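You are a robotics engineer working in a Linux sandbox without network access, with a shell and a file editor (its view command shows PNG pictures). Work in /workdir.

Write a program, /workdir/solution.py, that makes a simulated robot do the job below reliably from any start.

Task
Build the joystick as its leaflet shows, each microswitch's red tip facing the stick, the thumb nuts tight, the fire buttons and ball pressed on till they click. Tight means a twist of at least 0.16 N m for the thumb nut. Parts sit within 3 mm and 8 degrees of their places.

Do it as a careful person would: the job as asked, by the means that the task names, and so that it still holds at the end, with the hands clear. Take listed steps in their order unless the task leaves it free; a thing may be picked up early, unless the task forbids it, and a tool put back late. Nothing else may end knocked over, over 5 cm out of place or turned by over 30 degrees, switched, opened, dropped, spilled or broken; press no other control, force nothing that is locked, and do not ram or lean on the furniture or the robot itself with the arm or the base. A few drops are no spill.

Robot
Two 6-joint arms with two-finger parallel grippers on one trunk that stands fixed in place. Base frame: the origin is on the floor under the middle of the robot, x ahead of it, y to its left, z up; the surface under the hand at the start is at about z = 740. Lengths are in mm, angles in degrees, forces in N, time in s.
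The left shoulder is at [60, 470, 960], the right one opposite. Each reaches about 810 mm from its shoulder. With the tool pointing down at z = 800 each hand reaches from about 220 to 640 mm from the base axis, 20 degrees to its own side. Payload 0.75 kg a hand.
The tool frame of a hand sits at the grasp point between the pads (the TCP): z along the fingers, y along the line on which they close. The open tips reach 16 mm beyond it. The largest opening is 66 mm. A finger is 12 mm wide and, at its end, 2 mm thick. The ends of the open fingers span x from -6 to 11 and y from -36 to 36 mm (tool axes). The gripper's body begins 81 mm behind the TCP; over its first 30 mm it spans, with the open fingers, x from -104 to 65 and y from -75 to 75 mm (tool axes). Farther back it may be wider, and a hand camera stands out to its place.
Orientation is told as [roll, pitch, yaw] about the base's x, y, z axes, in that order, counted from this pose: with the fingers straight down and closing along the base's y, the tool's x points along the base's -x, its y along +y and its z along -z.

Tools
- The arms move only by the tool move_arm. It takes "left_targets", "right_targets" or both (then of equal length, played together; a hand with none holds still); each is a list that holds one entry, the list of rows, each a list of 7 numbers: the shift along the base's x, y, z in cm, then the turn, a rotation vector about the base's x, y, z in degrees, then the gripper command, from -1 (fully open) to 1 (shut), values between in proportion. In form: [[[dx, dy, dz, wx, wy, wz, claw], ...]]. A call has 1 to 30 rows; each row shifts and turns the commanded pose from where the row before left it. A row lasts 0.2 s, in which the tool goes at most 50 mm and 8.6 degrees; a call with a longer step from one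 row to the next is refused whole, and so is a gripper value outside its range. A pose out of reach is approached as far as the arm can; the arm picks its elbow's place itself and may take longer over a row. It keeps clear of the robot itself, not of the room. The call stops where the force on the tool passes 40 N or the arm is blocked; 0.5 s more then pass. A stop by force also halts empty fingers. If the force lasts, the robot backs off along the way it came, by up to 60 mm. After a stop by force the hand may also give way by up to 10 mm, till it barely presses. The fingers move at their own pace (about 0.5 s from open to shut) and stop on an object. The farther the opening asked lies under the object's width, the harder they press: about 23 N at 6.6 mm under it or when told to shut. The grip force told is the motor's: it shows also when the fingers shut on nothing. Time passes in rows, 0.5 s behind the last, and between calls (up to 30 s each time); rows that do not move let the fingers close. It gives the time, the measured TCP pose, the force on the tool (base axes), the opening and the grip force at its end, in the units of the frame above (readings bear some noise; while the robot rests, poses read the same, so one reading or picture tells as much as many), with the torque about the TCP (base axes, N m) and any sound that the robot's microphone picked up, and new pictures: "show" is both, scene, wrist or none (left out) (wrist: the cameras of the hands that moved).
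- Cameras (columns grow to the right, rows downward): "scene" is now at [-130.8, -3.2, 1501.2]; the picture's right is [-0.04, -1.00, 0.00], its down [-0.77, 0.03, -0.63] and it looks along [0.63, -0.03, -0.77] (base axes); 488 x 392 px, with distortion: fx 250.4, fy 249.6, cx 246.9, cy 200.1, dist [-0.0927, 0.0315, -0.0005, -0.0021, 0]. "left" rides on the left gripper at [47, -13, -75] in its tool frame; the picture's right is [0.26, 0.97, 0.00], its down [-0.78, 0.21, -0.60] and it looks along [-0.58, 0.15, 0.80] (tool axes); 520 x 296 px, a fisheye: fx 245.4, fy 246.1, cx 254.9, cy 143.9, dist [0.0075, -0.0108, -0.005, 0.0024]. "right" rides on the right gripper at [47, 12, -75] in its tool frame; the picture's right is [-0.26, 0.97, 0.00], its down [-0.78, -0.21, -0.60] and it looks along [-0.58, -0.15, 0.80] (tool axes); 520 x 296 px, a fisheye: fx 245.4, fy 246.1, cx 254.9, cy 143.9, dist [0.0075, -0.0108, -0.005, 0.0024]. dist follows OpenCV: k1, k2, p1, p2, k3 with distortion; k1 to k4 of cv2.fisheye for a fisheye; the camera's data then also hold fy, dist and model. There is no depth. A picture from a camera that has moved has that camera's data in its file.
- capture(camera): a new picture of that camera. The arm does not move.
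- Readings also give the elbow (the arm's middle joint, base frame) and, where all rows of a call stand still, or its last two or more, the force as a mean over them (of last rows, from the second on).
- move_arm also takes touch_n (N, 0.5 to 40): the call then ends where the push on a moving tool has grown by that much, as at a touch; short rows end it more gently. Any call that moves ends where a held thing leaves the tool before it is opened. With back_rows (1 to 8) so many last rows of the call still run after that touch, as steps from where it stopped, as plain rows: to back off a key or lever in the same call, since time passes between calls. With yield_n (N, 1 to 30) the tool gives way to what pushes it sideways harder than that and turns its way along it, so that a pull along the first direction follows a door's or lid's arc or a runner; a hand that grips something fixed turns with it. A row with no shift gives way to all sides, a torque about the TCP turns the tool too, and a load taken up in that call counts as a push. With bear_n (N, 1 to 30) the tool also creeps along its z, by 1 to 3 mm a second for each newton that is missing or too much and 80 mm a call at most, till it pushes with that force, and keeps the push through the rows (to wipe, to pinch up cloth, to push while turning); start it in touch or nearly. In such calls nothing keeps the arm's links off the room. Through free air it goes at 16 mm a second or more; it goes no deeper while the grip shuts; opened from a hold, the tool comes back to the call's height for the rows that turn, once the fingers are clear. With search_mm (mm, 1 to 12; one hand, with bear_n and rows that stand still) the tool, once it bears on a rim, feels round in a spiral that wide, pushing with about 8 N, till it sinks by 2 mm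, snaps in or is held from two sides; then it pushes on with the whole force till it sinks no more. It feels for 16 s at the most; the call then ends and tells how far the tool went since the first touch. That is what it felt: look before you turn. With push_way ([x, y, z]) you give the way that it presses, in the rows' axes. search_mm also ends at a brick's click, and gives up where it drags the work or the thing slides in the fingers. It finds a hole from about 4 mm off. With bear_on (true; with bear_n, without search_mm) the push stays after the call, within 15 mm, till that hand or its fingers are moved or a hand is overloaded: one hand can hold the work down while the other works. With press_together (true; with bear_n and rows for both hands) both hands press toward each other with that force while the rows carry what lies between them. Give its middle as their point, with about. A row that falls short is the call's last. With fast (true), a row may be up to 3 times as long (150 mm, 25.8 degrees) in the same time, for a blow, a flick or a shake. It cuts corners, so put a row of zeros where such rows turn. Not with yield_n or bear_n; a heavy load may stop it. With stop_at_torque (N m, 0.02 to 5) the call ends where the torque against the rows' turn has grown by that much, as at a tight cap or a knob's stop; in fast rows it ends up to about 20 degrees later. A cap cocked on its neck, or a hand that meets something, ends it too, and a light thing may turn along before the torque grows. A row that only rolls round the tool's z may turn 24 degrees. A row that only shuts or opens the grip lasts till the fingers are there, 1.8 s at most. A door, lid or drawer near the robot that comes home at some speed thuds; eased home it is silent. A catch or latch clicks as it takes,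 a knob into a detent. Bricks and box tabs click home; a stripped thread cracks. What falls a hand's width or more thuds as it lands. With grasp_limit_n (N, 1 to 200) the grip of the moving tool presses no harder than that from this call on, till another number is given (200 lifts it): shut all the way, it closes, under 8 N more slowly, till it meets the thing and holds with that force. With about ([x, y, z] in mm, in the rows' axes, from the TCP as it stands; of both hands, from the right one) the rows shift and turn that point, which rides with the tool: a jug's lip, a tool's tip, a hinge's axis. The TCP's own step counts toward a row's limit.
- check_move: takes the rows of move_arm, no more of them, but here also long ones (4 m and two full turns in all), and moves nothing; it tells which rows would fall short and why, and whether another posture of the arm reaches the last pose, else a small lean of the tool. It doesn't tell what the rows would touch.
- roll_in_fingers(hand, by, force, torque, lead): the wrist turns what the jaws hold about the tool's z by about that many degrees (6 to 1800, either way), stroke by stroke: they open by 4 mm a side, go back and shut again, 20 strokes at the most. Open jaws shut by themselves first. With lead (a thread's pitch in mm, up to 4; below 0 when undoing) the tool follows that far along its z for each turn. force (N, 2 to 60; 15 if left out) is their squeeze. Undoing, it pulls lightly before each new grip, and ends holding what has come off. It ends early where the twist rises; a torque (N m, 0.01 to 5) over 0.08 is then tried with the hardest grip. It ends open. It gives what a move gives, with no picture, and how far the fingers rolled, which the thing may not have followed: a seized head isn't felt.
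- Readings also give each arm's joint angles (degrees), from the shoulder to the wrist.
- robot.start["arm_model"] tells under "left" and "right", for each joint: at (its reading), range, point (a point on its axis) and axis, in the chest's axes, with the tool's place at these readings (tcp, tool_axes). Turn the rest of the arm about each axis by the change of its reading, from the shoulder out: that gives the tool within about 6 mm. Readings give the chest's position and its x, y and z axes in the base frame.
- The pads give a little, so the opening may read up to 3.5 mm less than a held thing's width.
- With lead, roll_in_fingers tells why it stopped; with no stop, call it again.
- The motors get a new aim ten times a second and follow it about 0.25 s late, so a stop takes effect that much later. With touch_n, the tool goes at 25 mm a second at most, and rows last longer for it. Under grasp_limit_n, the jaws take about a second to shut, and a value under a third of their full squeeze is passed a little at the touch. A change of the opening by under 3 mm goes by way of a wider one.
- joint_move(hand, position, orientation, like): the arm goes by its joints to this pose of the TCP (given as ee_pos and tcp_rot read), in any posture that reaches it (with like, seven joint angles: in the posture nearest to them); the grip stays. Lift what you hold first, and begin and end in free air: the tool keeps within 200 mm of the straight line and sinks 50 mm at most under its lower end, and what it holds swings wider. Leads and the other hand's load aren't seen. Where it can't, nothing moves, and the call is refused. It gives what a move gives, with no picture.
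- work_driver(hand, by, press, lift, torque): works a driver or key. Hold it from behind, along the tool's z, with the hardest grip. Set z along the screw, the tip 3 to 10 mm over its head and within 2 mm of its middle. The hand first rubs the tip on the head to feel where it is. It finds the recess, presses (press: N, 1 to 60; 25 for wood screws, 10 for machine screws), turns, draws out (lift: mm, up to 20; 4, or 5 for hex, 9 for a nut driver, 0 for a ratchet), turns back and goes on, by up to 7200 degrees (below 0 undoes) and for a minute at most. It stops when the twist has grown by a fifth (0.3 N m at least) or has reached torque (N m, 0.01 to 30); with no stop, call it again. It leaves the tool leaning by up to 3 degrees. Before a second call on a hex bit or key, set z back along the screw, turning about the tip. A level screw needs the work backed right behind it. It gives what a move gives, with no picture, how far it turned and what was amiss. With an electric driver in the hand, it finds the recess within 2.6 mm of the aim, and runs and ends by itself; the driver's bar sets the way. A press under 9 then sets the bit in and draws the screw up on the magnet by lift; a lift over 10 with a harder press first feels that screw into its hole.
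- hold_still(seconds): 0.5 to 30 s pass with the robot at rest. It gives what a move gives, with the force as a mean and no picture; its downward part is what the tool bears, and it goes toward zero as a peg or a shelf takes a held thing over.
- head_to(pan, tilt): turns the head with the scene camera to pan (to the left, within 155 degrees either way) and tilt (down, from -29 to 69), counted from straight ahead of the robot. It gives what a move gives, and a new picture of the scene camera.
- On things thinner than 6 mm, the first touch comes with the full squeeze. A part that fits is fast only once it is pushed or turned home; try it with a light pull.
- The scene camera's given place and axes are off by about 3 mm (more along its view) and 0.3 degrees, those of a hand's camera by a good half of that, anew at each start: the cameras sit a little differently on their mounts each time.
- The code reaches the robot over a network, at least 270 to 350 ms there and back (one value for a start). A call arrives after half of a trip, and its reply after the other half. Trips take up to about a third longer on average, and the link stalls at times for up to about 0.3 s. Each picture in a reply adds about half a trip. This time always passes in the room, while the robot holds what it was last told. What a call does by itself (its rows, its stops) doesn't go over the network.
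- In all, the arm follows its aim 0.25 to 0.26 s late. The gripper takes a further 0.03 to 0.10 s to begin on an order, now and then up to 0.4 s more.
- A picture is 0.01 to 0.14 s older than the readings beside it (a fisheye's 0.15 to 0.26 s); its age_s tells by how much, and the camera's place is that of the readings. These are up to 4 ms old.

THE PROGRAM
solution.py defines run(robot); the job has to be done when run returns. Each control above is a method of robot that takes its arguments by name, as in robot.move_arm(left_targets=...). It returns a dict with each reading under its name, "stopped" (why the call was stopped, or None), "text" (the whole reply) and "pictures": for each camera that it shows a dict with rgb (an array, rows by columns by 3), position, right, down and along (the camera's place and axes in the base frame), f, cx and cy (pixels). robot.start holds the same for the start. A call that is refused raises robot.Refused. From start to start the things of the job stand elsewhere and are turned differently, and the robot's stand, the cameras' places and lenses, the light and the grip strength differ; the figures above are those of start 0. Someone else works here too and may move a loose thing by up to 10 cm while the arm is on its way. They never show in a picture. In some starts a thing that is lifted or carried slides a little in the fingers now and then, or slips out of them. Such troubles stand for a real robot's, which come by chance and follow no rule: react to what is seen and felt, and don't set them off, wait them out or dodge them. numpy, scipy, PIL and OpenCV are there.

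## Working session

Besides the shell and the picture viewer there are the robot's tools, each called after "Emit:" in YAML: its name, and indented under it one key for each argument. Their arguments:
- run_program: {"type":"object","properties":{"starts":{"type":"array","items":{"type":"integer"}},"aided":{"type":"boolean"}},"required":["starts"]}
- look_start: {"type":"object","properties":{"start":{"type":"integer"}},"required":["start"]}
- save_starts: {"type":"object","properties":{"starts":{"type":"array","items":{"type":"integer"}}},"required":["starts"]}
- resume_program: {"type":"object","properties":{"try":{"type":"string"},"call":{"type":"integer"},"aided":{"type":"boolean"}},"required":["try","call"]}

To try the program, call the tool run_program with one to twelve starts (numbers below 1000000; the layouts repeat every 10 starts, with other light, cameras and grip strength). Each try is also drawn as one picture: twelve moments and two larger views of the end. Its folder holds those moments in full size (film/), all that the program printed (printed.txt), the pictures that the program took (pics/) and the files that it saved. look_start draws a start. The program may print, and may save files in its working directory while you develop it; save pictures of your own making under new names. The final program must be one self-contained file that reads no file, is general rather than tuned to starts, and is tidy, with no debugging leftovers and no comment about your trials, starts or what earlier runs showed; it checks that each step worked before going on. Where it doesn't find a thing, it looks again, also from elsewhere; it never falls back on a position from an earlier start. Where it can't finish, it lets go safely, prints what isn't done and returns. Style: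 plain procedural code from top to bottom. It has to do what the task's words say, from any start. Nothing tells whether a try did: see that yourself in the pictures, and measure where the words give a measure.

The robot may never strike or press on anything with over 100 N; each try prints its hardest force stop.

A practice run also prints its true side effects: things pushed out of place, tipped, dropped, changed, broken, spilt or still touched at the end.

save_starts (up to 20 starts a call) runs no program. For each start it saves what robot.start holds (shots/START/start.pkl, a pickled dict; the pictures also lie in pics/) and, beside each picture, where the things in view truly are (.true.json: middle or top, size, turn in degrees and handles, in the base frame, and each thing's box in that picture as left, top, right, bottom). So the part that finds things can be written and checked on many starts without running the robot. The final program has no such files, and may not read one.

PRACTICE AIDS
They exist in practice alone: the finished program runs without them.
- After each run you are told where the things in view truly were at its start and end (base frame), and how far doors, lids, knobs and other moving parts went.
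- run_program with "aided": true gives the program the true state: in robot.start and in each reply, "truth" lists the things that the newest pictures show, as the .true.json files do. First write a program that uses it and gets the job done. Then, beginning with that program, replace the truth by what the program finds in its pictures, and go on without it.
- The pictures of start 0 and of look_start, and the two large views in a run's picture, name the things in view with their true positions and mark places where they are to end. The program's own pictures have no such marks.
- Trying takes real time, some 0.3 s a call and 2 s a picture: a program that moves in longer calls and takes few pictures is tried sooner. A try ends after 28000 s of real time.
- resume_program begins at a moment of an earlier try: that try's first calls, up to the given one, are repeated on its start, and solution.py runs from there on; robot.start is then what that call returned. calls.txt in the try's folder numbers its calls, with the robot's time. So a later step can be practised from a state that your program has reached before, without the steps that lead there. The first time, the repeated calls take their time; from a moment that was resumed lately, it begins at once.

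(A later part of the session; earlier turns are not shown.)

Emit:
run_program:
  starts: [10,11,12,16,17,20,21,22,23,25,26,28]
  aided: true

```text
start 10: the program ran to its end; ended at 1969 s after 800 calls; force stops 0; side effects: none; picture: runs/043_start10/film.png
truly, at the start (base frame, mm): joystick case middle [365.0, 152.0, 765.0], turned -120.0 degrees; centring bush middle [506.0, 42.0, 746.0], turned 173.0 degrees; microswitch middle [373.0, -44.0, 745.0], turned 110.0 degrees; microswitch middle [449.0, 321.0, 745.0], turned -61.0 degrees; microswitch middle [587.0, 475.0, 745.0], turned -64.0 degrees; microswitch middle [633.0, 53.0, 745.0], turned -82.0 degrees; stick shaft middle [671.0, 302.0, 788.0], turned -79.0 degrees; gate plate middle [632.0, 294.0, 761.0], turned -79.0 degrees; joystick cover middle [618.0, -105.0, 747.0], turned -92.0 degrees; dust washer middle [436.0, -190.0, 745.0], turned -69.0 degrees; thumb nut middle [536.0, 89.0, 747.0], turned 77.0 degrees; fire button middle [675.0, 188.0, 754.0], turned -32.0 degrees; thumb nut middle [451.0, -60.0, 747.0], turned 41.0 degrees; fire button middle [583.0, 193.0, 754.0], turned 83.0 degrees; ball top middle [351.0, -150.0, 756.0], turned 14.0 degrees; parts rest middle [649.0, 298.0, 749.0], turned -79.0 degrees
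truly, at the end (base frame, mm): joystick case middle [274.0, -47.0, 765.0], turned -119.0 degrees; joystick cover middle [275.0, -48.0, 787.0], turned -119.0 degrees; dust washer middle [283.0, -31.0, 799.0], turned -51.0 degrees; thumb nut middle [312.0, 22.0, 791.0], turned -115.0 degrees; fire button middle [277.0, -100.0, 781.0], turned 92.0 degrees; thumb nut middle [236.0, -117.0, 791.0], turned -39.0 degrees; fire button middle [230.0, -74.0, 781.0], turned 49.0 degrees; ball top middle [283.0, -31.0, 832.0], turned 165.0 degrees; four keycap middle [481.0, -480.0, 746.0], turned -85.0 degrees; five keycap middle [483.0, -427.0, 746.0], turned -65.0 degrees; plus keycap middle [483.0, -372.0, 746.0], turned -68.0 degrees; equals keycap middle [539.0, -477.0, 746.0], turned -77.0 degrees; eight keycap middle [480.0, -318.0, 746.0], turned -105.0 degrees; three keycap middle [534.0, -427.0, 746.0], turned -112.0 degrees; keypad case middle [522.0, -610.0, 749.0], turned -90.0 degrees; one keycap middle [534.0, -369.0, 746.0], turned -96.0 degrees
Trying again, as the switch is not where it was.
The joystick is built.

start 11: the program ran to its end; ended at 1956 s after 809 calls; force stops 0; side effects: none; picture: runs/043_start11/film.png
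truly, at the start (base frame, mm): joystick case middle [567.0, -64.0, 765.0], turned -91.0 degrees; centring bush middle [639.0, 96.0, 746.0], turned 145.0 degrees; microswitch middle [463.0, 126.0, 745.0], turned 128.0 degrees; microswitch middle [377.0, 292.0, 745.0], turned 54.0 degrees; microswitch middle [593.0, 326.0, 745.0], turned -151.0 degrees; microswitch middle [492.0, 202.0, 745.0], turned -105.0 degrees; stick shaft middle [683.0, 220.0, 788.0], turned -91.0 degrees; gate plate middle [643.0, 220.0, 761.0], turned -91.0 degrees; joystick cover middle [626.0, -324.0, 747.0], turned 83.0 degrees; dust washer middle [378.0, -209.0, 745.0], turned -57.0 degrees; thumb nut middle [444.0, -160.0, 747.0], turned 15.0 degrees; fire button middle [389.0, 77.0, 754.0], turned 179.0 degrees; thumb nut middle [461.0, -253.0, 747.0], turned -122.0 degrees; fire button middle [461.0, -44.0, 754.0], turned 121.0 degrees; ball top middle [298.0, -218.0, 756.0], turned 115.0 degrees; eight keycap middle [480.0, -468.0, 746.0], turned -105.0 degrees
truly, at the end (base frame, mm): joystick case middle [273.0, -62.0, 765.0], turned -98.0 degrees; stick shaft middle [276.0, -43.0, 788.0], turned 112.0 degrees; gate plate middle [276.0, -44.0, 774.0], turned -99.0 degrees; joystick cover middle [273.0, -61.0, 787.0], turned -98.0 degrees; dust washer middle [276.0, -43.0, 799.0], turned -113.0 degrees; thumb nut middle [284.0, 16.0, 791.0], turned 60.0 degrees; fire button middle [240.0, -101.0, 781.0], turned 153.0 degrees; thumb nut middle [261.0, -140.0, 791.0], turned -39.0 degrees; fire button middle [294.0, -108.0, 781.0], turned 142.0 degrees; ball top middle [276.0, -43.0, 832.0], turned -29.0 degrees; eight keycap middle [480.0, -468.0, 746.0], turned -105.0 degrees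; plus keycap middle [483.0, -522.0, 746.0], turned -68.0 degrees; five keycap middle [483.0, -577.0, 746.0], turned -65.0 degrees; four keycap middle [481.0, -630.0, 746.0], turned -85.0 degrees; one keycap middle [534.0, -519.0, 746.0], turned -96.0 degrees; seven keycap middle [535.0, -468.0, 746.0], turned -114.0 degrees
Trying again, as the nut is not where it was.
The joystick is built.

start 12: the program ran to its end; ended at 1949 s after 814 calls; force stops 0; side effects: none; picture: runs/043_start12/film.png
truly, at the start (base frame, mm): joystick case middle [560.0, 76.0, 765.0], turned 23.0 degrees; centring bush middle [422.0, 283.0, 746.0], turned 36.0 degrees; microswitch middle [461.0, 333.0, 745.0], turned -172.0 degrees; microswitch middle [387.0, 92.0, 745.0], turned -117.0 degrees; microswitch middle [352.0, 242.0, 745.0], turned 157.0 degrees; microswitch middle [406.0, 156.0, 745.0], turned -99.0 degrees; stick shaft middle [648.0, 253.0, 788.0], turned -83.0 degrees; gate plate middle [609.0, 248.0, 761.0], turned -83.0 degrees; joystick cover middle [627.0, -195.0, 747.0], turned -87.0 degrees; dust washer middle [392.0, -240.0, 745.0], turned -163.0 degrees; thumb nut middle [519.0, -49.0, 747.0], turned -155.0 degrees; fire button middle [478.0, -317.0, 754.0], turned 27.0 degrees; thumb nut middle [475.0, -145.0, 747.0], turned -168.0 degrees; fire button middle [475.0, -257.0, 754.0], turned 26.0 degrees; ball top middle [356.0, -8.0, 756.0], turned 53.0 degrees; eight keycap middle [481.0, -418.0, 746.0], turned -105.0 degrees
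truly, at the end (base frame, mm): joystick case middle [265.0, -60.0, 765.0], turned -92.0 degrees; microswitch middle [285.0, -33.0, 765.0], turned -2.0 degrees; microswitch middle [246.0, -51.0, 765.0], turned 178.0 degrees; microswitch middle [256.0, -23.0, 765.0], turned 88.0 degrees; microswitch middle [275.0, -62.0, 765.0], turned -92.0 degrees; stick shaft middle [266.0, -41.0, 788.0], turned 103.0 degrees; gate plate middle [265.0, -42.0, 774.0], turned 88.0 degrees; joystick cover middle [265.0, -60.0, 787.0], turned -92.0 degrees; dust washer middle [266.0, -42.0, 799.0], turned 65.0 degrees; thumb nut middle [262.0, -139.0, 791.0], turned 0.0 degrees; fire button middle [291.0, -105.0, 781.0], turned -108.0 degrees; thumb nut middle [268.0, 19.0, 791.0], turned -144.0 degrees; fire button middle [237.0, -103.0, 781.0], turned 143.0 degrees; ball top middle [266.0, -41.0, 832.0], turned 97.0 degrees; five keycap middle [483.0, -526.0, 746.0], turned -65.0 degrees; plus keycap middle [483.0, -472.0, 746.0], turned -68.0 degrees
Trying again, as the switch is not where it was.
The joystick is built.

start 16: the program ran to its end; ended at 1092 s after 397 calls; force stops 0; side effects: none; picture: runs/043_start16/film.png
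truly, at the start (base frame, mm): joystick case middle [608.0, -92.0, 765.0], turned 28.0 degrees; centring bush middle [438.0, -89.0, 746.0], turned 87.0 degrees; microswitch middle [561.0, 100.0, 745.0], turned -73.0 degrees; microswitch middle [428.0, 270.0, 745.0], turned -77.0 degrees; microswitch middle [512.0, 156.0, 745.0], turned -124.0 degrees; microswitch middle [367.0, -30.0, 745.0], turned 55.0 degrees; stick shaft middle [667.0, 123.0, 788.0], turned -93.0 degrees; gate plate middle [627.0, 125.0, 761.0], turned -93.0 degrees; joystick cover middle [620.0, -360.0, 747.0], turned 106.0 degrees; dust washer middle [406.0, -277.0, 745.0], turned -160.0 degrees; thumb nut middle [499.0, -315.0, 747.0], turned -80.0 degrees; fire button middle [404.0, -147.0, 754.0], turned 120.0 degrees; thumb nut middle [314.0, -347.0, 747.0], turned -160.0 degrees; fire button middle [495.0, -446.0, 754.0], turned 13.0 degrees; ball top middle [454.0, 34.0, 756.0], turned 158.0 degrees; eight keycap middle [480.0, -518.0, 746.0], turned -105.0 degrees
truly, at the end (base frame, mm): joystick case middle [265.0, -25.0, 765.0], turned -101.0 degrees; microswitch middle [262.0, 14.0, 765.0], turned 79.0 degrees; microswitch middle [247.0, -13.0, 765.0], turned 169.0 degrees; microswitch middle [289.0, -1.0, 765.0], turned -11.0 degrees; microswitch middle [275.0, -29.0, 765.0], turned -101.0 degrees; stick shaft middle [249.0, -35.0, 769.0], turned 1.0 degrees; gate plate middle [628.0, 125.0, 761.0], turned -93.0 degrees; joystick cover middle [620.0, -360.0, 747.0], turned 106.0 degrees; dust washer middle [403.0, -279.0, 745.0], turned -161.0 degrees; thumb nut middle [499.0, -315.0, 747.0], turned -80.0 degrees; fire button middle [404.0, -147.0, 754.0], turned 120.0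 degrees; thumb nut middle [314.0, -347.0, 747.0], turned -160.0 degrees; fire button middle [495.0, -446.0, 754.0], turned 13.0 degrees; ball top middle [454.0, 34.0, 756.0], turned 158.0 degrees; eight keycap middle [480.0, -518.0, 746.0], turned -105.0 degrees; plus keycap middle [483.0, -572.0, 746.0], turned -68.0 degrees
Trying again, as the shaft does not go in.
Trying again, as the shaft does not go in.
Trying again, as the shaft did not come up.
Trying again, as the shaft is not where it was.
Stopped, as the shaft is not where it was. Not done: shaft, gate, cover, nut, button, washer, ball.

start 17: the program ran to its end; ended at 2305 s after 938 calls; force stops 20, the hardest at 50 N; side effects: none; picture: runs/043_start17/film.png
truly, at the start (base frame, mm): joystick case middle [577.0, 145.0, 765.0], turned 173.0 degrees; centring bush middle [339.0, 157.0, 746.0], turned -175.0 degrees; microswitch middle [487.0, 415.0, 745.0], turned -98.0 degrees; microswitch middle [474.0, 262.0, 745.0], turned 101.0 degrees; microswitch middle [415.0, 303.0, 745.0], turned 86.0 degrees; microswitch middle [340.0, 358.0, 745.0], turned -131.0 degrees; stick shaft middle [657.0, 336.0, 788.0], turned -93.0 degrees; gate plate middle [617.0, 337.0, 761.0], turned -93.0 degrees; joystick cover middle [622.0, -100.0, 747.0], turned -88.0 degrees; dust washer middle [466.0, -83.0, 745.0], turned 61.0 degrees; thumb nut middle [567.0, 26.0, 747.0], turned -58.0 degrees; fire button middle [354.0, -220.0, 754.0], turned 50.0 degrees; thumb nut middle [495.0, -237.0, 747.0], turned 53.0 degrees; fire button middle [512.0, 41.0, 754.0], turned 50.0 degrees; ball top middle [415.0, -146.0, 756.0], turned -162.0 degrees; parts rest middle [635.0, 337.0,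 749.0], turned -93.0 degrees
truly, at the end (base frame, mm): joystick case middle [278.0, -36.0, 765.0], turned -96.0 degrees; joystick cover middle [278.0, -37.0, 787.0], turned -96.0 degrees; dust washer middle [466.0, -83.0, 745.0], turned 61.0 degrees; thumb nut middle [287.0, 42.0, 791.0], turned 69.0 degrees; fire button middle [227.0, -81.0, 798.0], turned -110.0 degrees; thumb nut middle [269.0, -115.0, 791.0], turned -32.0 degrees; fire button middle [253.0, -96.0, 798.0], turned 154.0 degrees; ball top middle [415.0, -146.0, 756.0], turned -162.0 degrees; four keycap middle [481.0, -480.0, 746.0], turned -85.0 degrees; five keycap middle [483.0, -427.0, 746.0], turned -65.0 degrees; plus keycap middle [483.0, -372.0, 746.0], turned -68.0 degrees; equals keycap middle [539.0, -477.0, 746.0], turned -77.0 degrees; eight keycap middle [480.0, -318.0, 746.0], turned -105.0 degrees; three keycap middle [534.0, -427.0, 746.0], turned -112.0 degrees; keypad case middle [522.0, -610.0, 749.0], turned -90.0 degrees; one keycap middle [534.0, -369.0, 746.0], turned -96.0 degrees
Trying again, as the button is not on its seat.
Trying again, as the button does not go in.
Trying again, as the button does not go in.
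Trying again, as the button has slipped out of the fingers.
Stopped, as no button is to be seen. Not done: button, washer, ball.

start 20: the program ran to its end; ended at 1868 s after 772 calls; force stops 0; side effects: none; picture: runs/043_start20/film.png
truly, at the start (base frame, mm): joystick case middle [365.0, 152.0, 765.0], turned -120.0 degrees; centring bush middle [506.0, 42.0, 746.0], turned 173.0 degrees; microswitch middle [373.0, -44.0, 745.0], turned 110.0 degrees; microswitch middle [449.0, 321.0, 745.0], turned -61.0 degrees; microswitch middle [587.0, 475.0, 745.0], turned -64.0 degrees; microswitch middle [633.0, 53.0, 745.0], turned -82.0 degrees; stick shaft middle [671.0, 302.0, 788.0], turned -79.0 degrees; gate plate middle [632.0, 294.0, 761.0], turned -79.0 degrees; joystick cover middle [618.0, -105.0, 747.0], turned -92.0 degrees; dust washer middle [436.0, -190.0, 745.0], turned -69.0 degrees; thumb nut middle [536.0, 89.0, 747.0], turned 77.0 degrees; fire button middle [675.0, 188.0, 754.0], turned -32.0 degrees; thumb nut middle [451.0, -60.0, 747.0], turned 41.0 degrees; fire button middle [583.0, 193.0, 754.0], turned 83.0 degrees; ball top middle [351.0, -150.0, 756.0], turned 14.0 degrees; parts rest middle [649.0, 298.0, 749.0], turned -79.0 degrees
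truly, at the end (base frame, mm): joystick case middle [273.0, -28.0, 765.0], turned -108.0 degrees; joystick cover middle [274.0, -28.0, 787.0], turned -108.0 degrees; dust washer middle [279.0, -10.0, 799.0], turned 94.0 degrees; thumb nut middle [298.0, 47.0, 791.0], turned -11.0 degrees; fire button middle [286.0, -78.0, 781.0], turned -34.0 degrees; thumb nut middle [248.0, -103.0, 791.0], turned -27.0 degrees; fire button middle [234.0, -61.0, 781.0], turned 120.0 degrees; ball top middle [279.0, -10.0, 832.0], turned -4.0 degrees; four keycap middle [481.0, -480.0, 746.0], turned -85.0 degrees; five keycap middle [483.0, -427.0, 746.0], turned -65.0 degrees; plus keycap middle [483.0, -372.0, 746.0], turned -68.0 degrees; equals keycap middle [539.0, -477.0, 746.0], turned -77.0 degrees; eight keycap middle [480.0, -318.0, 746.0], turned -105.0 degrees; three keycap middle [534.0, -427.0, 746.0], turned -112.0 degrees; keypad case middle [522.0, -610.0, 749.0], turned -90.0 degrees; one keycap middle [534.0, -369.0, 746.0], turned -96.0 degrees
The joystick is built.

start 21: the program ran to its end; ended at 1997 s after 802 calls; force stops 0; side effects: none; picture: runs/043_start21/film.png
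truly, at the start (base frame, mm): joystick case middle [567.0, -64.0, 765.0], turned -91.0 degrees; centring bush middle [639.0, 96.0, 746.0], turned 145.0 degrees; microswitch middle [463.0, 126.0, 745.0], turned 128.0 degrees; microswitch middle [377.0, 292.0, 745.0], turned 54.0 degrees; microswitch middle [593.0, 326.0, 745.0], turned -151.0 degrees; microswitch middle [492.0, 202.0, 745.0], turned -105.0 degrees; stick shaft middle [683.0, 220.0, 788.0], turned -91.0 degrees; gate plate middle [643.0, 220.0, 761.0], turned -91.0 degrees; joystick cover middle [626.0, -324.0, 747.0], turned 83.0 degrees; dust washer middle [378.0, -209.0, 745.0], turned -57.0 degrees; thumb nut middle [444.0, -160.0, 747.0], turned 15.0 degrees; fire button middle [389.0, 77.0, 754.0], turned 179.0 degrees; thumb nut middle [461.0, -253.0, 747.0], turned -122.0 degrees; fire button middle [461.0, -44.0, 754.0], turned 121.0 degrees; ball top middle [298.0, -218.0, 756.0], turned 115.0 degrees
truly, at the end (base frame, mm): joystick case middle [274.0, -67.0, 765.0], turned -96.0 degrees; stick shaft middle [276.0, -48.0, 788.0], turned 115.0 degrees; gate plate middle [276.0, -49.0, 774.0], turned 84.0 degrees; joystick cover middle [274.0, -67.0, 787.0], turned -96.0 degrees; dust washer middle [276.0, -48.0, 799.0], turned 144.0 degrees; thumb nut middle [282.0, 12.0, 791.0], turned 101.0 degrees; fire button middle [242.0, -108.0, 781.0], turned 157.0 degrees; thumb nut middle [265.0, -145.0, 791.0], turned 139.0 degrees; fire button middle [296.0, -114.0, 781.0], turned 144.0 degrees; ball top middle [277.0, -48.0, 832.0], turned -72.0 degrees; eight keycap middle [480.0, -468.0, 746.0], turned -105.0 degrees; plus keycap middle [483.0, -522.0, 746.0], turned -68.0 degrees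; five keycap middle [483.0, -577.0, 746.0], turned -65.0 degrees; four keycap middle [481.0, -630.0, 746.0], turned -85.0 degrees; one keycap middle [534.0, -519.0, 746.0], turned -96.0 degrees; seven keycap middle [535.0, -468.0, 746.0], turned -114.0 degrees
Trying again, as the gate did not come up.
The joystick is built.

start 22: the program ran to its end; ended at 1904 s after 784 calls; force stops 0; side effects: none; picture: runs/043_start22/film.png
truly, at the start (base frame, mm): joystick case middle [560.0, 75.0, 765.0], turned 23.0 degrees; centring bush middle [422.0, 282.0, 746.0], turned 36.0 degrees; microswitch middle [461.0, 333.0, 745.0], turned -172.0 degrees; microswitch middle [387.0, 92.0, 745.0], turned -117.0 degrees; microswitch middle [352.0, 242.0, 745.0], turned 157.0 degrees; microswitch middle [407.0, 156.0, 745.0], turned -99.0 degrees; stick shaft middle [648.0, 252.0, 788.0], turned -83.0 degrees; gate plate middle [609.0, 248.0, 761.0], turned -83.0 degrees; joystick cover middle [627.0, -195.0, 747.0], turned -87.0 degrees; dust washer middle [392.0, -240.0, 745.0], turned -163.0 degrees; thumb nut middle [519.0, -49.0, 747.0], turned -155.0 degrees; fire button middle [478.0, -317.0, 754.0], turned 27.0 degrees; thumb nut middle [475.0, -145.0, 747.0], turned -168.0 degrees; fire button middle [474.0, -257.0, 754.0], turned 26.0 degrees; ball top middle [356.0, -8.0, 756.0], turned 53.0 degrees; parts rest middle [627.0, 250.0, 749.0], turned -83.0 degrees
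truly, at the end (base frame, mm): joystick case middle [266.0, -55.0, 765.0], turned -97.0 degrees; microswitch middle [248.0, -44.0, 765.0], turned 173.0 degrees; microswitch middle [261.0, -16.0, 765.0], turned 83.0 degrees; microswitch middle [289.0, -29.0, 765.0], turned -7.0 degrees; microswitch middle [276.0, -57.0, 765.0], turned -97.0 degrees; stick shaft middle [268.0, -38.0, 788.0], turned 97.0 degrees; gate plate middle [269.0, -36.0, 774.0], turned -98.0 degrees; joystick cover middle [266.0, -55.0, 787.0], turned -97.0 degrees; dust washer middle [268.0, -38.0, 799.0], turned 12.0 degrees; thumb nut middle [256.0, -133.0, 791.0], turned 134.0 degrees; fire button middle [287.0, -102.0, 781.0], turned -113.0 degrees; thumb nut middle [276.0, 24.0, 791.0], turned 161.0 degrees; fire button middle [234.0, -96.0, 781.0], turned -142.0 degrees; ball top middle [268.0, -38.0, 832.0], turned 45.0 degrees; plus keycap middle [483.0, -472.0, 746.0], turned -68.0 degrees; five keycap middle [483.0, -527.0, 746.0], turned -65.0 degrees
The joystick is built.

start 23: the program ran to its end; ended at 860 s after 347 calls; force stops 0; side effects: none; picture: runs/043_start23/film.png
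truly, at the start (base frame, mm): joystick case middle [364.0, -24.0, 765.0], turned 123.0 degrees; centring bush middle [587.0, 78.0, 746.0], turned 170.0 degrees; microswitch middle [702.0, 300.0, 745.0], turned 24.0 degrees; microswitch middle [377.0, 156.0, 745.0], turned 82.0 degrees; microswitch middle [401.0, 231.0, 745.0], turned -179.0 degrees; microswitch middle [475.0, 304.0, 745.0], turned 56.0 degrees; stick shaft middle [536.0, 191.0, 788.0], turned -65.0 degrees; gate plate middle [500.0, 174.0, 761.0], turned -65.0 degrees; joystick cover middle [653.0, -160.0, 747.0], turned -88.0 degrees; dust washer middle [519.0, 37.0, 745.0], turned 33.0 degrees; thumb nut middle [578.0, -335.0, 747.0], turned 5.0 degrees; fire button middle [447.0, -415.0, 754.0], turned -102.0 degrees; thumb nut middle [666.0, -326.0, 747.0], turned 146.0 degrees; fire button middle [516.0, -47.0, 754.0], turned 131.0 degrees; ball top middle [362.0, -205.0, 756.0], turned -72.0 degrees; parts rest middle [516.0, 182.0, 749.0], turned -65.0 degrees
truly, at the end (base frame, mm): joystick case middle [282.0, -27.0, 765.0], turned -88.0 degrees; microswitch middle [262.0, -20.0, 765.0], turned -178.0 degrees; microswitch middle [270.0, 11.0, 765.0], turned 92.0 degrees; microswitch middle [300.0, 2.0, 765.0], turned 1.0 degrees; stick shaft middle [291.0, -49.0, 769.0], turned -167.0 degrees; gate plate middle [500.0, 174.0, 761.0], turned -65.0 degrees; joystick cover middle [653.0, -160.0, 747.0], turned -88.0 degrees; dust washer middle [519.0, 37.0, 745.0], turned 33.0 degrees; thumb nut middle [578.0, -335.0, 747.0], turned 5.0 degrees; fire button middle [447.0, -415.0, 754.0], turned -102.0 degrees; thumb nut middle [666.0, -326.0, 747.0], turned 146.0 degrees; fire button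 middle [516.0, -47.0, 754.0], turned 131.0 degrees; ball top middle [362.0, -205.0, 756.0], turned -72.0 degrees; eight keycap middle [481.0, -468.0, 746.0], turned -105.0 degrees; plus keycap middle [484.0, -522.0, 746.0], turned -68.0 degrees; five keycap middle [483.0, -576.0, 746.0], turned -65.0 degrees
Trying again, as the shaft did not come up.
Trying again, as the shaft is not where it was.
Trying again, as the shaft is not where it was.
Trying again, as the shaft is not where it was.
Stopped, as the shaft is not where it was. Not done: shaft, gate, cover, nut, button, washer, ball.

start 25: the program ran to its end; ended at 1953 s after 803 calls; force stops 0; side effects: none; picture: runs/043_start25/film.png
truly, at the start (base frame, mm): joystick case middle [475.0, 161.0, 765.0], turned 92.0 degrees; centring bush middle [356.0, 251.0, 746.0], turned -17.0 degrees; microswitch middle [441.0, 431.0, 745.0], turned -75.0 degrees; microswitch middle [361.0, 62.0, 745.0], turned 153.0 degrees; microswitch middle [457.0, 309.0, 745.0], turned 46.0 degrees; microswitch middle [615.0, 162.0, 745.0], turned -38.0 degrees; stick shaft middle [651.0, 290.0, 788.0], turned -108.0 degrees; gate plate middle [613.0, 302.0, 761.0], turned -108.0 degrees; joystick cover middle [599.0, -120.0, 747.0], turned -86.0 degrees; dust washer middle [337.0, -181.0, 745.0], turned 148.0 degrees; thumb nut middle [478.0, -10.0, 747.0], turned 134.0 degrees; fire button middle [578.0, 84.0, 754.0], turned 176.0 degrees; thumb nut middle [390.0, -12.0, 747.0], turned -96.0 degrees; fire button middle [585.0, 24.0, 754.0], turned -156.0 degrees; ball top middle [319.0, -51.0, 756.0], turned -117.0 degrees; parts rest middle [630.0, 297.0, 749.0], turned -108.0 degrees
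truly, at the end (base frame, mm): joystick case middle [266.0, -61.0, 765.0], turned -103.0 degrees; joystick cover middle [267.0, -60.0, 787.0], turned -103.0 degrees; dust washer middle [271.0, -44.0, 799.0], turned -149.0 degrees; thumb nut middle [284.0, 16.0, 791.0], turned 48.0 degrees; fire button middle [283.0, -109.0, 781.0], turned 163.0 degrees; thumb nut middle [249.0, -138.0, 791.0], turned 128.0 degrees; fire button middle [231.0, -97.0, 781.0], turned -21.0 degrees; ball top middle [270.0, -44.0, 832.0], turned 142.0 degrees; five keycap middle [483.0, -477.0, 746.0], turned -65.0 degrees; four keycap middle [481.0, -530.0, 746.0], turned -85.0 degrees; plus keycap middle [483.0, -422.0, 746.0], turned -68.0 degrees; three keycap middle [534.0, -477.0, 746.0], turned -112.0 degrees; equals keycap middle [539.0, -527.0, 746.0], turned -77.0 degrees; one keycap middle [534.0, -419.0, 746.0], turned -96.0 degrees; keypad case middle [522.0, -660.0, 749.0], turned -90.0 degrees; zero keycap middle [588.0, -475.0, 746.0], turned -98.0 degrees
Trying again, as the bush is not where it was.
The joystick is built.

start 26: the program ran to its end; ended at 1873 s after 768 calls; force stops 0; side effects: none; picture: runs/043_start26/film.png
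truly, at the start (base frame, mm): joystick case middle [608.0, -92.0, 765.0], turned 28.0 degrees; centring bush middle [438.0, -89.0, 746.0], turned 87.0 degrees; microswitch middle [561.0, 100.0, 745.0], turned -73.0 degrees; microswitch middle [428.0, 270.0, 745.0], turned -77.0 degrees; microswitch middle [512.0, 156.0, 745.0], turned -124.0 degrees; microswitch middle [367.0, -30.0, 745.0], turned 55.0 degrees; stick shaft middle [667.0, 123.0, 788.0], turned -93.0 degrees; gate plate middle [627.0, 125.0, 761.0], turned -93.0 degrees; joystick cover middle [620.0, -360.0, 747.0], turned 106.0 degrees; dust washer middle [406.0, -277.0, 745.0], turned -160.0 degrees; thumb nut middle [499.0, -315.0, 747.0], turned -80.0 degrees; fire button middle [404.0, -147.0, 754.0], turned 120.0 degrees; thumb nut middle [314.0, -347.0, 747.0], turned -160.0 degrees; fire button middle [495.0, -446.0, 754.0], turned 13.0 degrees; ball top middle [454.0, 34.0, 756.0], turned 158.0 degrees; eight keycap middle [480.0, -518.0, 746.0], turned -105.0 degrees
truly, at the end (base frame, mm): joystick case middle [274.0, -52.0, 765.0], turned -105.0 degrees; joystick cover middle [274.0, -53.0, 787.0], turned -104.0 degrees; dust washer middle [278.0, -35.0, 799.0], turned 96.0 degrees; thumb nut middle [294.0, 24.0, 791.0], turned -75.0 degrees; fire button middle [237.0, -89.0, 781.0], turned 105.0 degrees; thumb nut middle [254.0, -129.0, 791.0], turned -52.0 degrees; fire button middle [289.0, -102.0, 781.0], turned 146.0 degrees; ball top middle [278.0, -34.0, 832.0], turned -140.0 degrees; eight keycap middle [480.0, -518.0, 746.0], turned -105.0 degrees; plus keycap middle [483.0, -572.0, 746.0], turned -68.0 degrees; five keycap middle [483.0, -627.0, 746.0], turned -65.0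 degrees; seven keycap middle [535.0, -518.0, 746.0], turned -114.0 degrees; one keycap middle [534.0, -569.0, 746.0], turned -96.0 degrees; four keycap middle [481.0, -680.0, 746.0], turned -85.0 degrees; three keycap middle [534.0, -627.0, 746.0], turned -112.0 degrees; two keycap middle [591.0, -517.0, 746.0], turned -93.0 degrees
Trying again, as the case is not where it was.
The joystick is built.

start 28: the program ran to its end; ended at 1893 s after 772 calls; force stops 0; side effects: none; picture: runs/043_start28/film.png
truly, at the start (base frame, mm): joystick case middle [430.0, 142.0, 765.0], turned 15.0 degrees; centring bush middle [591.0, 205.0, 746.0], turned 50.0 degrees; microswitch middle [646.0, 222.0, 745.0], turned 170.0 degrees; microswitch middle [487.0, 357.0, 745.0], turned -160.0 degrees; microswitch middle [406.0, 322.0, 745.0], turned -109.0 degrees; microswitch middle [418.0, 514.0, 745.0], turned -97.0 degrees; stick shaft middle [640.0, 347.0, 788.0], turned -56.0 degrees; gate plate middle [607.0, 324.0, 761.0], turned -56.0 degrees; joystick cover middle [594.0, -184.0, 747.0], turned -92.0 degrees; dust washer middle [449.0, -224.0, 745.0], turned -133.0 degrees; thumb nut middle [538.0, -27.0, 747.0], turned -54.0 degrees; fire button middle [403.0, -129.0, 754.0], turned 141.0 degrees; thumb nut middle [582.0, 107.0, 747.0], turned -131.0 degrees; fire button middle [375.0, 26.0, 754.0], turned 135.0 degrees; ball top middle [469.0, -141.0, 756.0], turned -98.0 degrees; parts rest middle [622.0, 334.0, 749.0], turned -56.0 degrees
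truly, at the end (base frame, mm): joystick case middle [269.0, -54.0, 765.0], turned -80.0 degrees; stick shaft middle [266.0, -36.0, 788.0], turned 161.0 degrees; gate plate middle [266.0, -36.0, 774.0], turned 100.0 degrees; joystick cover middle [269.0, -54.0, 787.0], turned -80.0 degrees; dust washer middle [267.0, -36.0, 799.0], turned 101.0 degrees; thumb nut middle [255.0, 24.0, 791.0], turned -112.0 degrees; fire button middle [303.0, -92.0, 781.0], turned -31.0 degrees; thumb nut middle [282.0, -132.0, 791.0], turned 155.0 degrees; fire button middle [250.0, -102.0, 781.0], turned 99.0 degrees; ball top middle [266.0, -36.0, 832.0], turned 85.0 degrees; four keycap middle [481.0, -479.0, 746.0], turned -85.0 degrees; five keycap middle [483.0, -426.0, 746.0], turned -65.0 degrees; plus keycap middle [483.0, -372.0, 746.0], turned -68.0 degrees; equals keycap middle [539.0, -477.0, 746.0], turned -77.0 degrees; three keycap middle [535.0, -426.0, 746.0], turned -112.0 degrees; eight keycap middle [481.0, -318.0, 746.0], turned -105.0 degrees
The joystick is built.
```

```bash
cd /workdir && ls && wc -l src/*.py && cat dev/sum.sh dev/lg.sh && ls tries | tail -15
```

```text
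__pycache__
build.sh
dev
log.txt
pics
runs
shots
solution.py
src
start0
tmp
   75 src/a_pose.py
  225 src/b_arm.py
  199 src/c_edge.py
  100 src/d_things.py
  142 src/e_sight.py
  224 src/f_room.py
  120 src/g_plan.py
  189 src/h_take.py
  150 src/i_setup.py
  139 src/j_fit.py
  159 src/k_finish.py
  134 src/l_job.py
 1856 total
#!/bin/bash
# sum.sh RUN : one line per start
cd /workdir; for d in runs/$1_*; do echo "$(basename $d): $(grep -E 'DONE|CASE True' $d/log.txt | sed -E 's/.*DONE //;s/.*CASE True.*/case/' | cut -c1-3 | tr '\n' ' ') | $(tail -1 $d/log.txt | cut -d' ' -f1,2) $(tail -1 $d/printed.txt | cut -c1-100)"; grep -E "TROUBLE|LANDED|WEDGED|TAKE BACK|Error|heard: [^s]" $d/log.txt | sed 's/ < build_in < persist//' | cut -c1-150 | sed 's/^/     /' | head -${2:-6}; done
#!/bin/bash
# lg.sh RUNPREFIX [from-call] [to-call]: log with only the best fit of each picture and kind
python3 - "$@" <<'P'
import sys,glob,re
d=sorted(glob.glob('/workdir/runs/'+sys.argv[1]+'*'))[0]; a=int(sys.argv[2]) if len(sys.argv)>2 else 0; b=int(sys.argv[3]) if len(sys.argv)>3 else 1e9
out=[]; n=0
for l in open(d+'/log.txt'):
    m=re.match(r'\[(\d+) ',l)
    if m: n=int(m.group(1))
    if not a<=n<=b: continue
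    l=re.sub(r' +',' ',l.rstrip()).replace('[ ','[').replace(' ]',']').replace('-0. ','0 ').replace('. ',' ').replace('.]',']'); f=re.search(r'fit (p\d+ \w+) q ([\d.]+)',l)
    if f and out and f.group(1)+' ' in out[-1]:
        if float(f.group(2))>float(re.search(r' q ([\d.]+)',out[-1]).group(1)): out[-1]=l
    else: out.append(l)
print('\n'.join(x[:230] for x in out))
Pls: cannot access 'tries': No such file or directory
```

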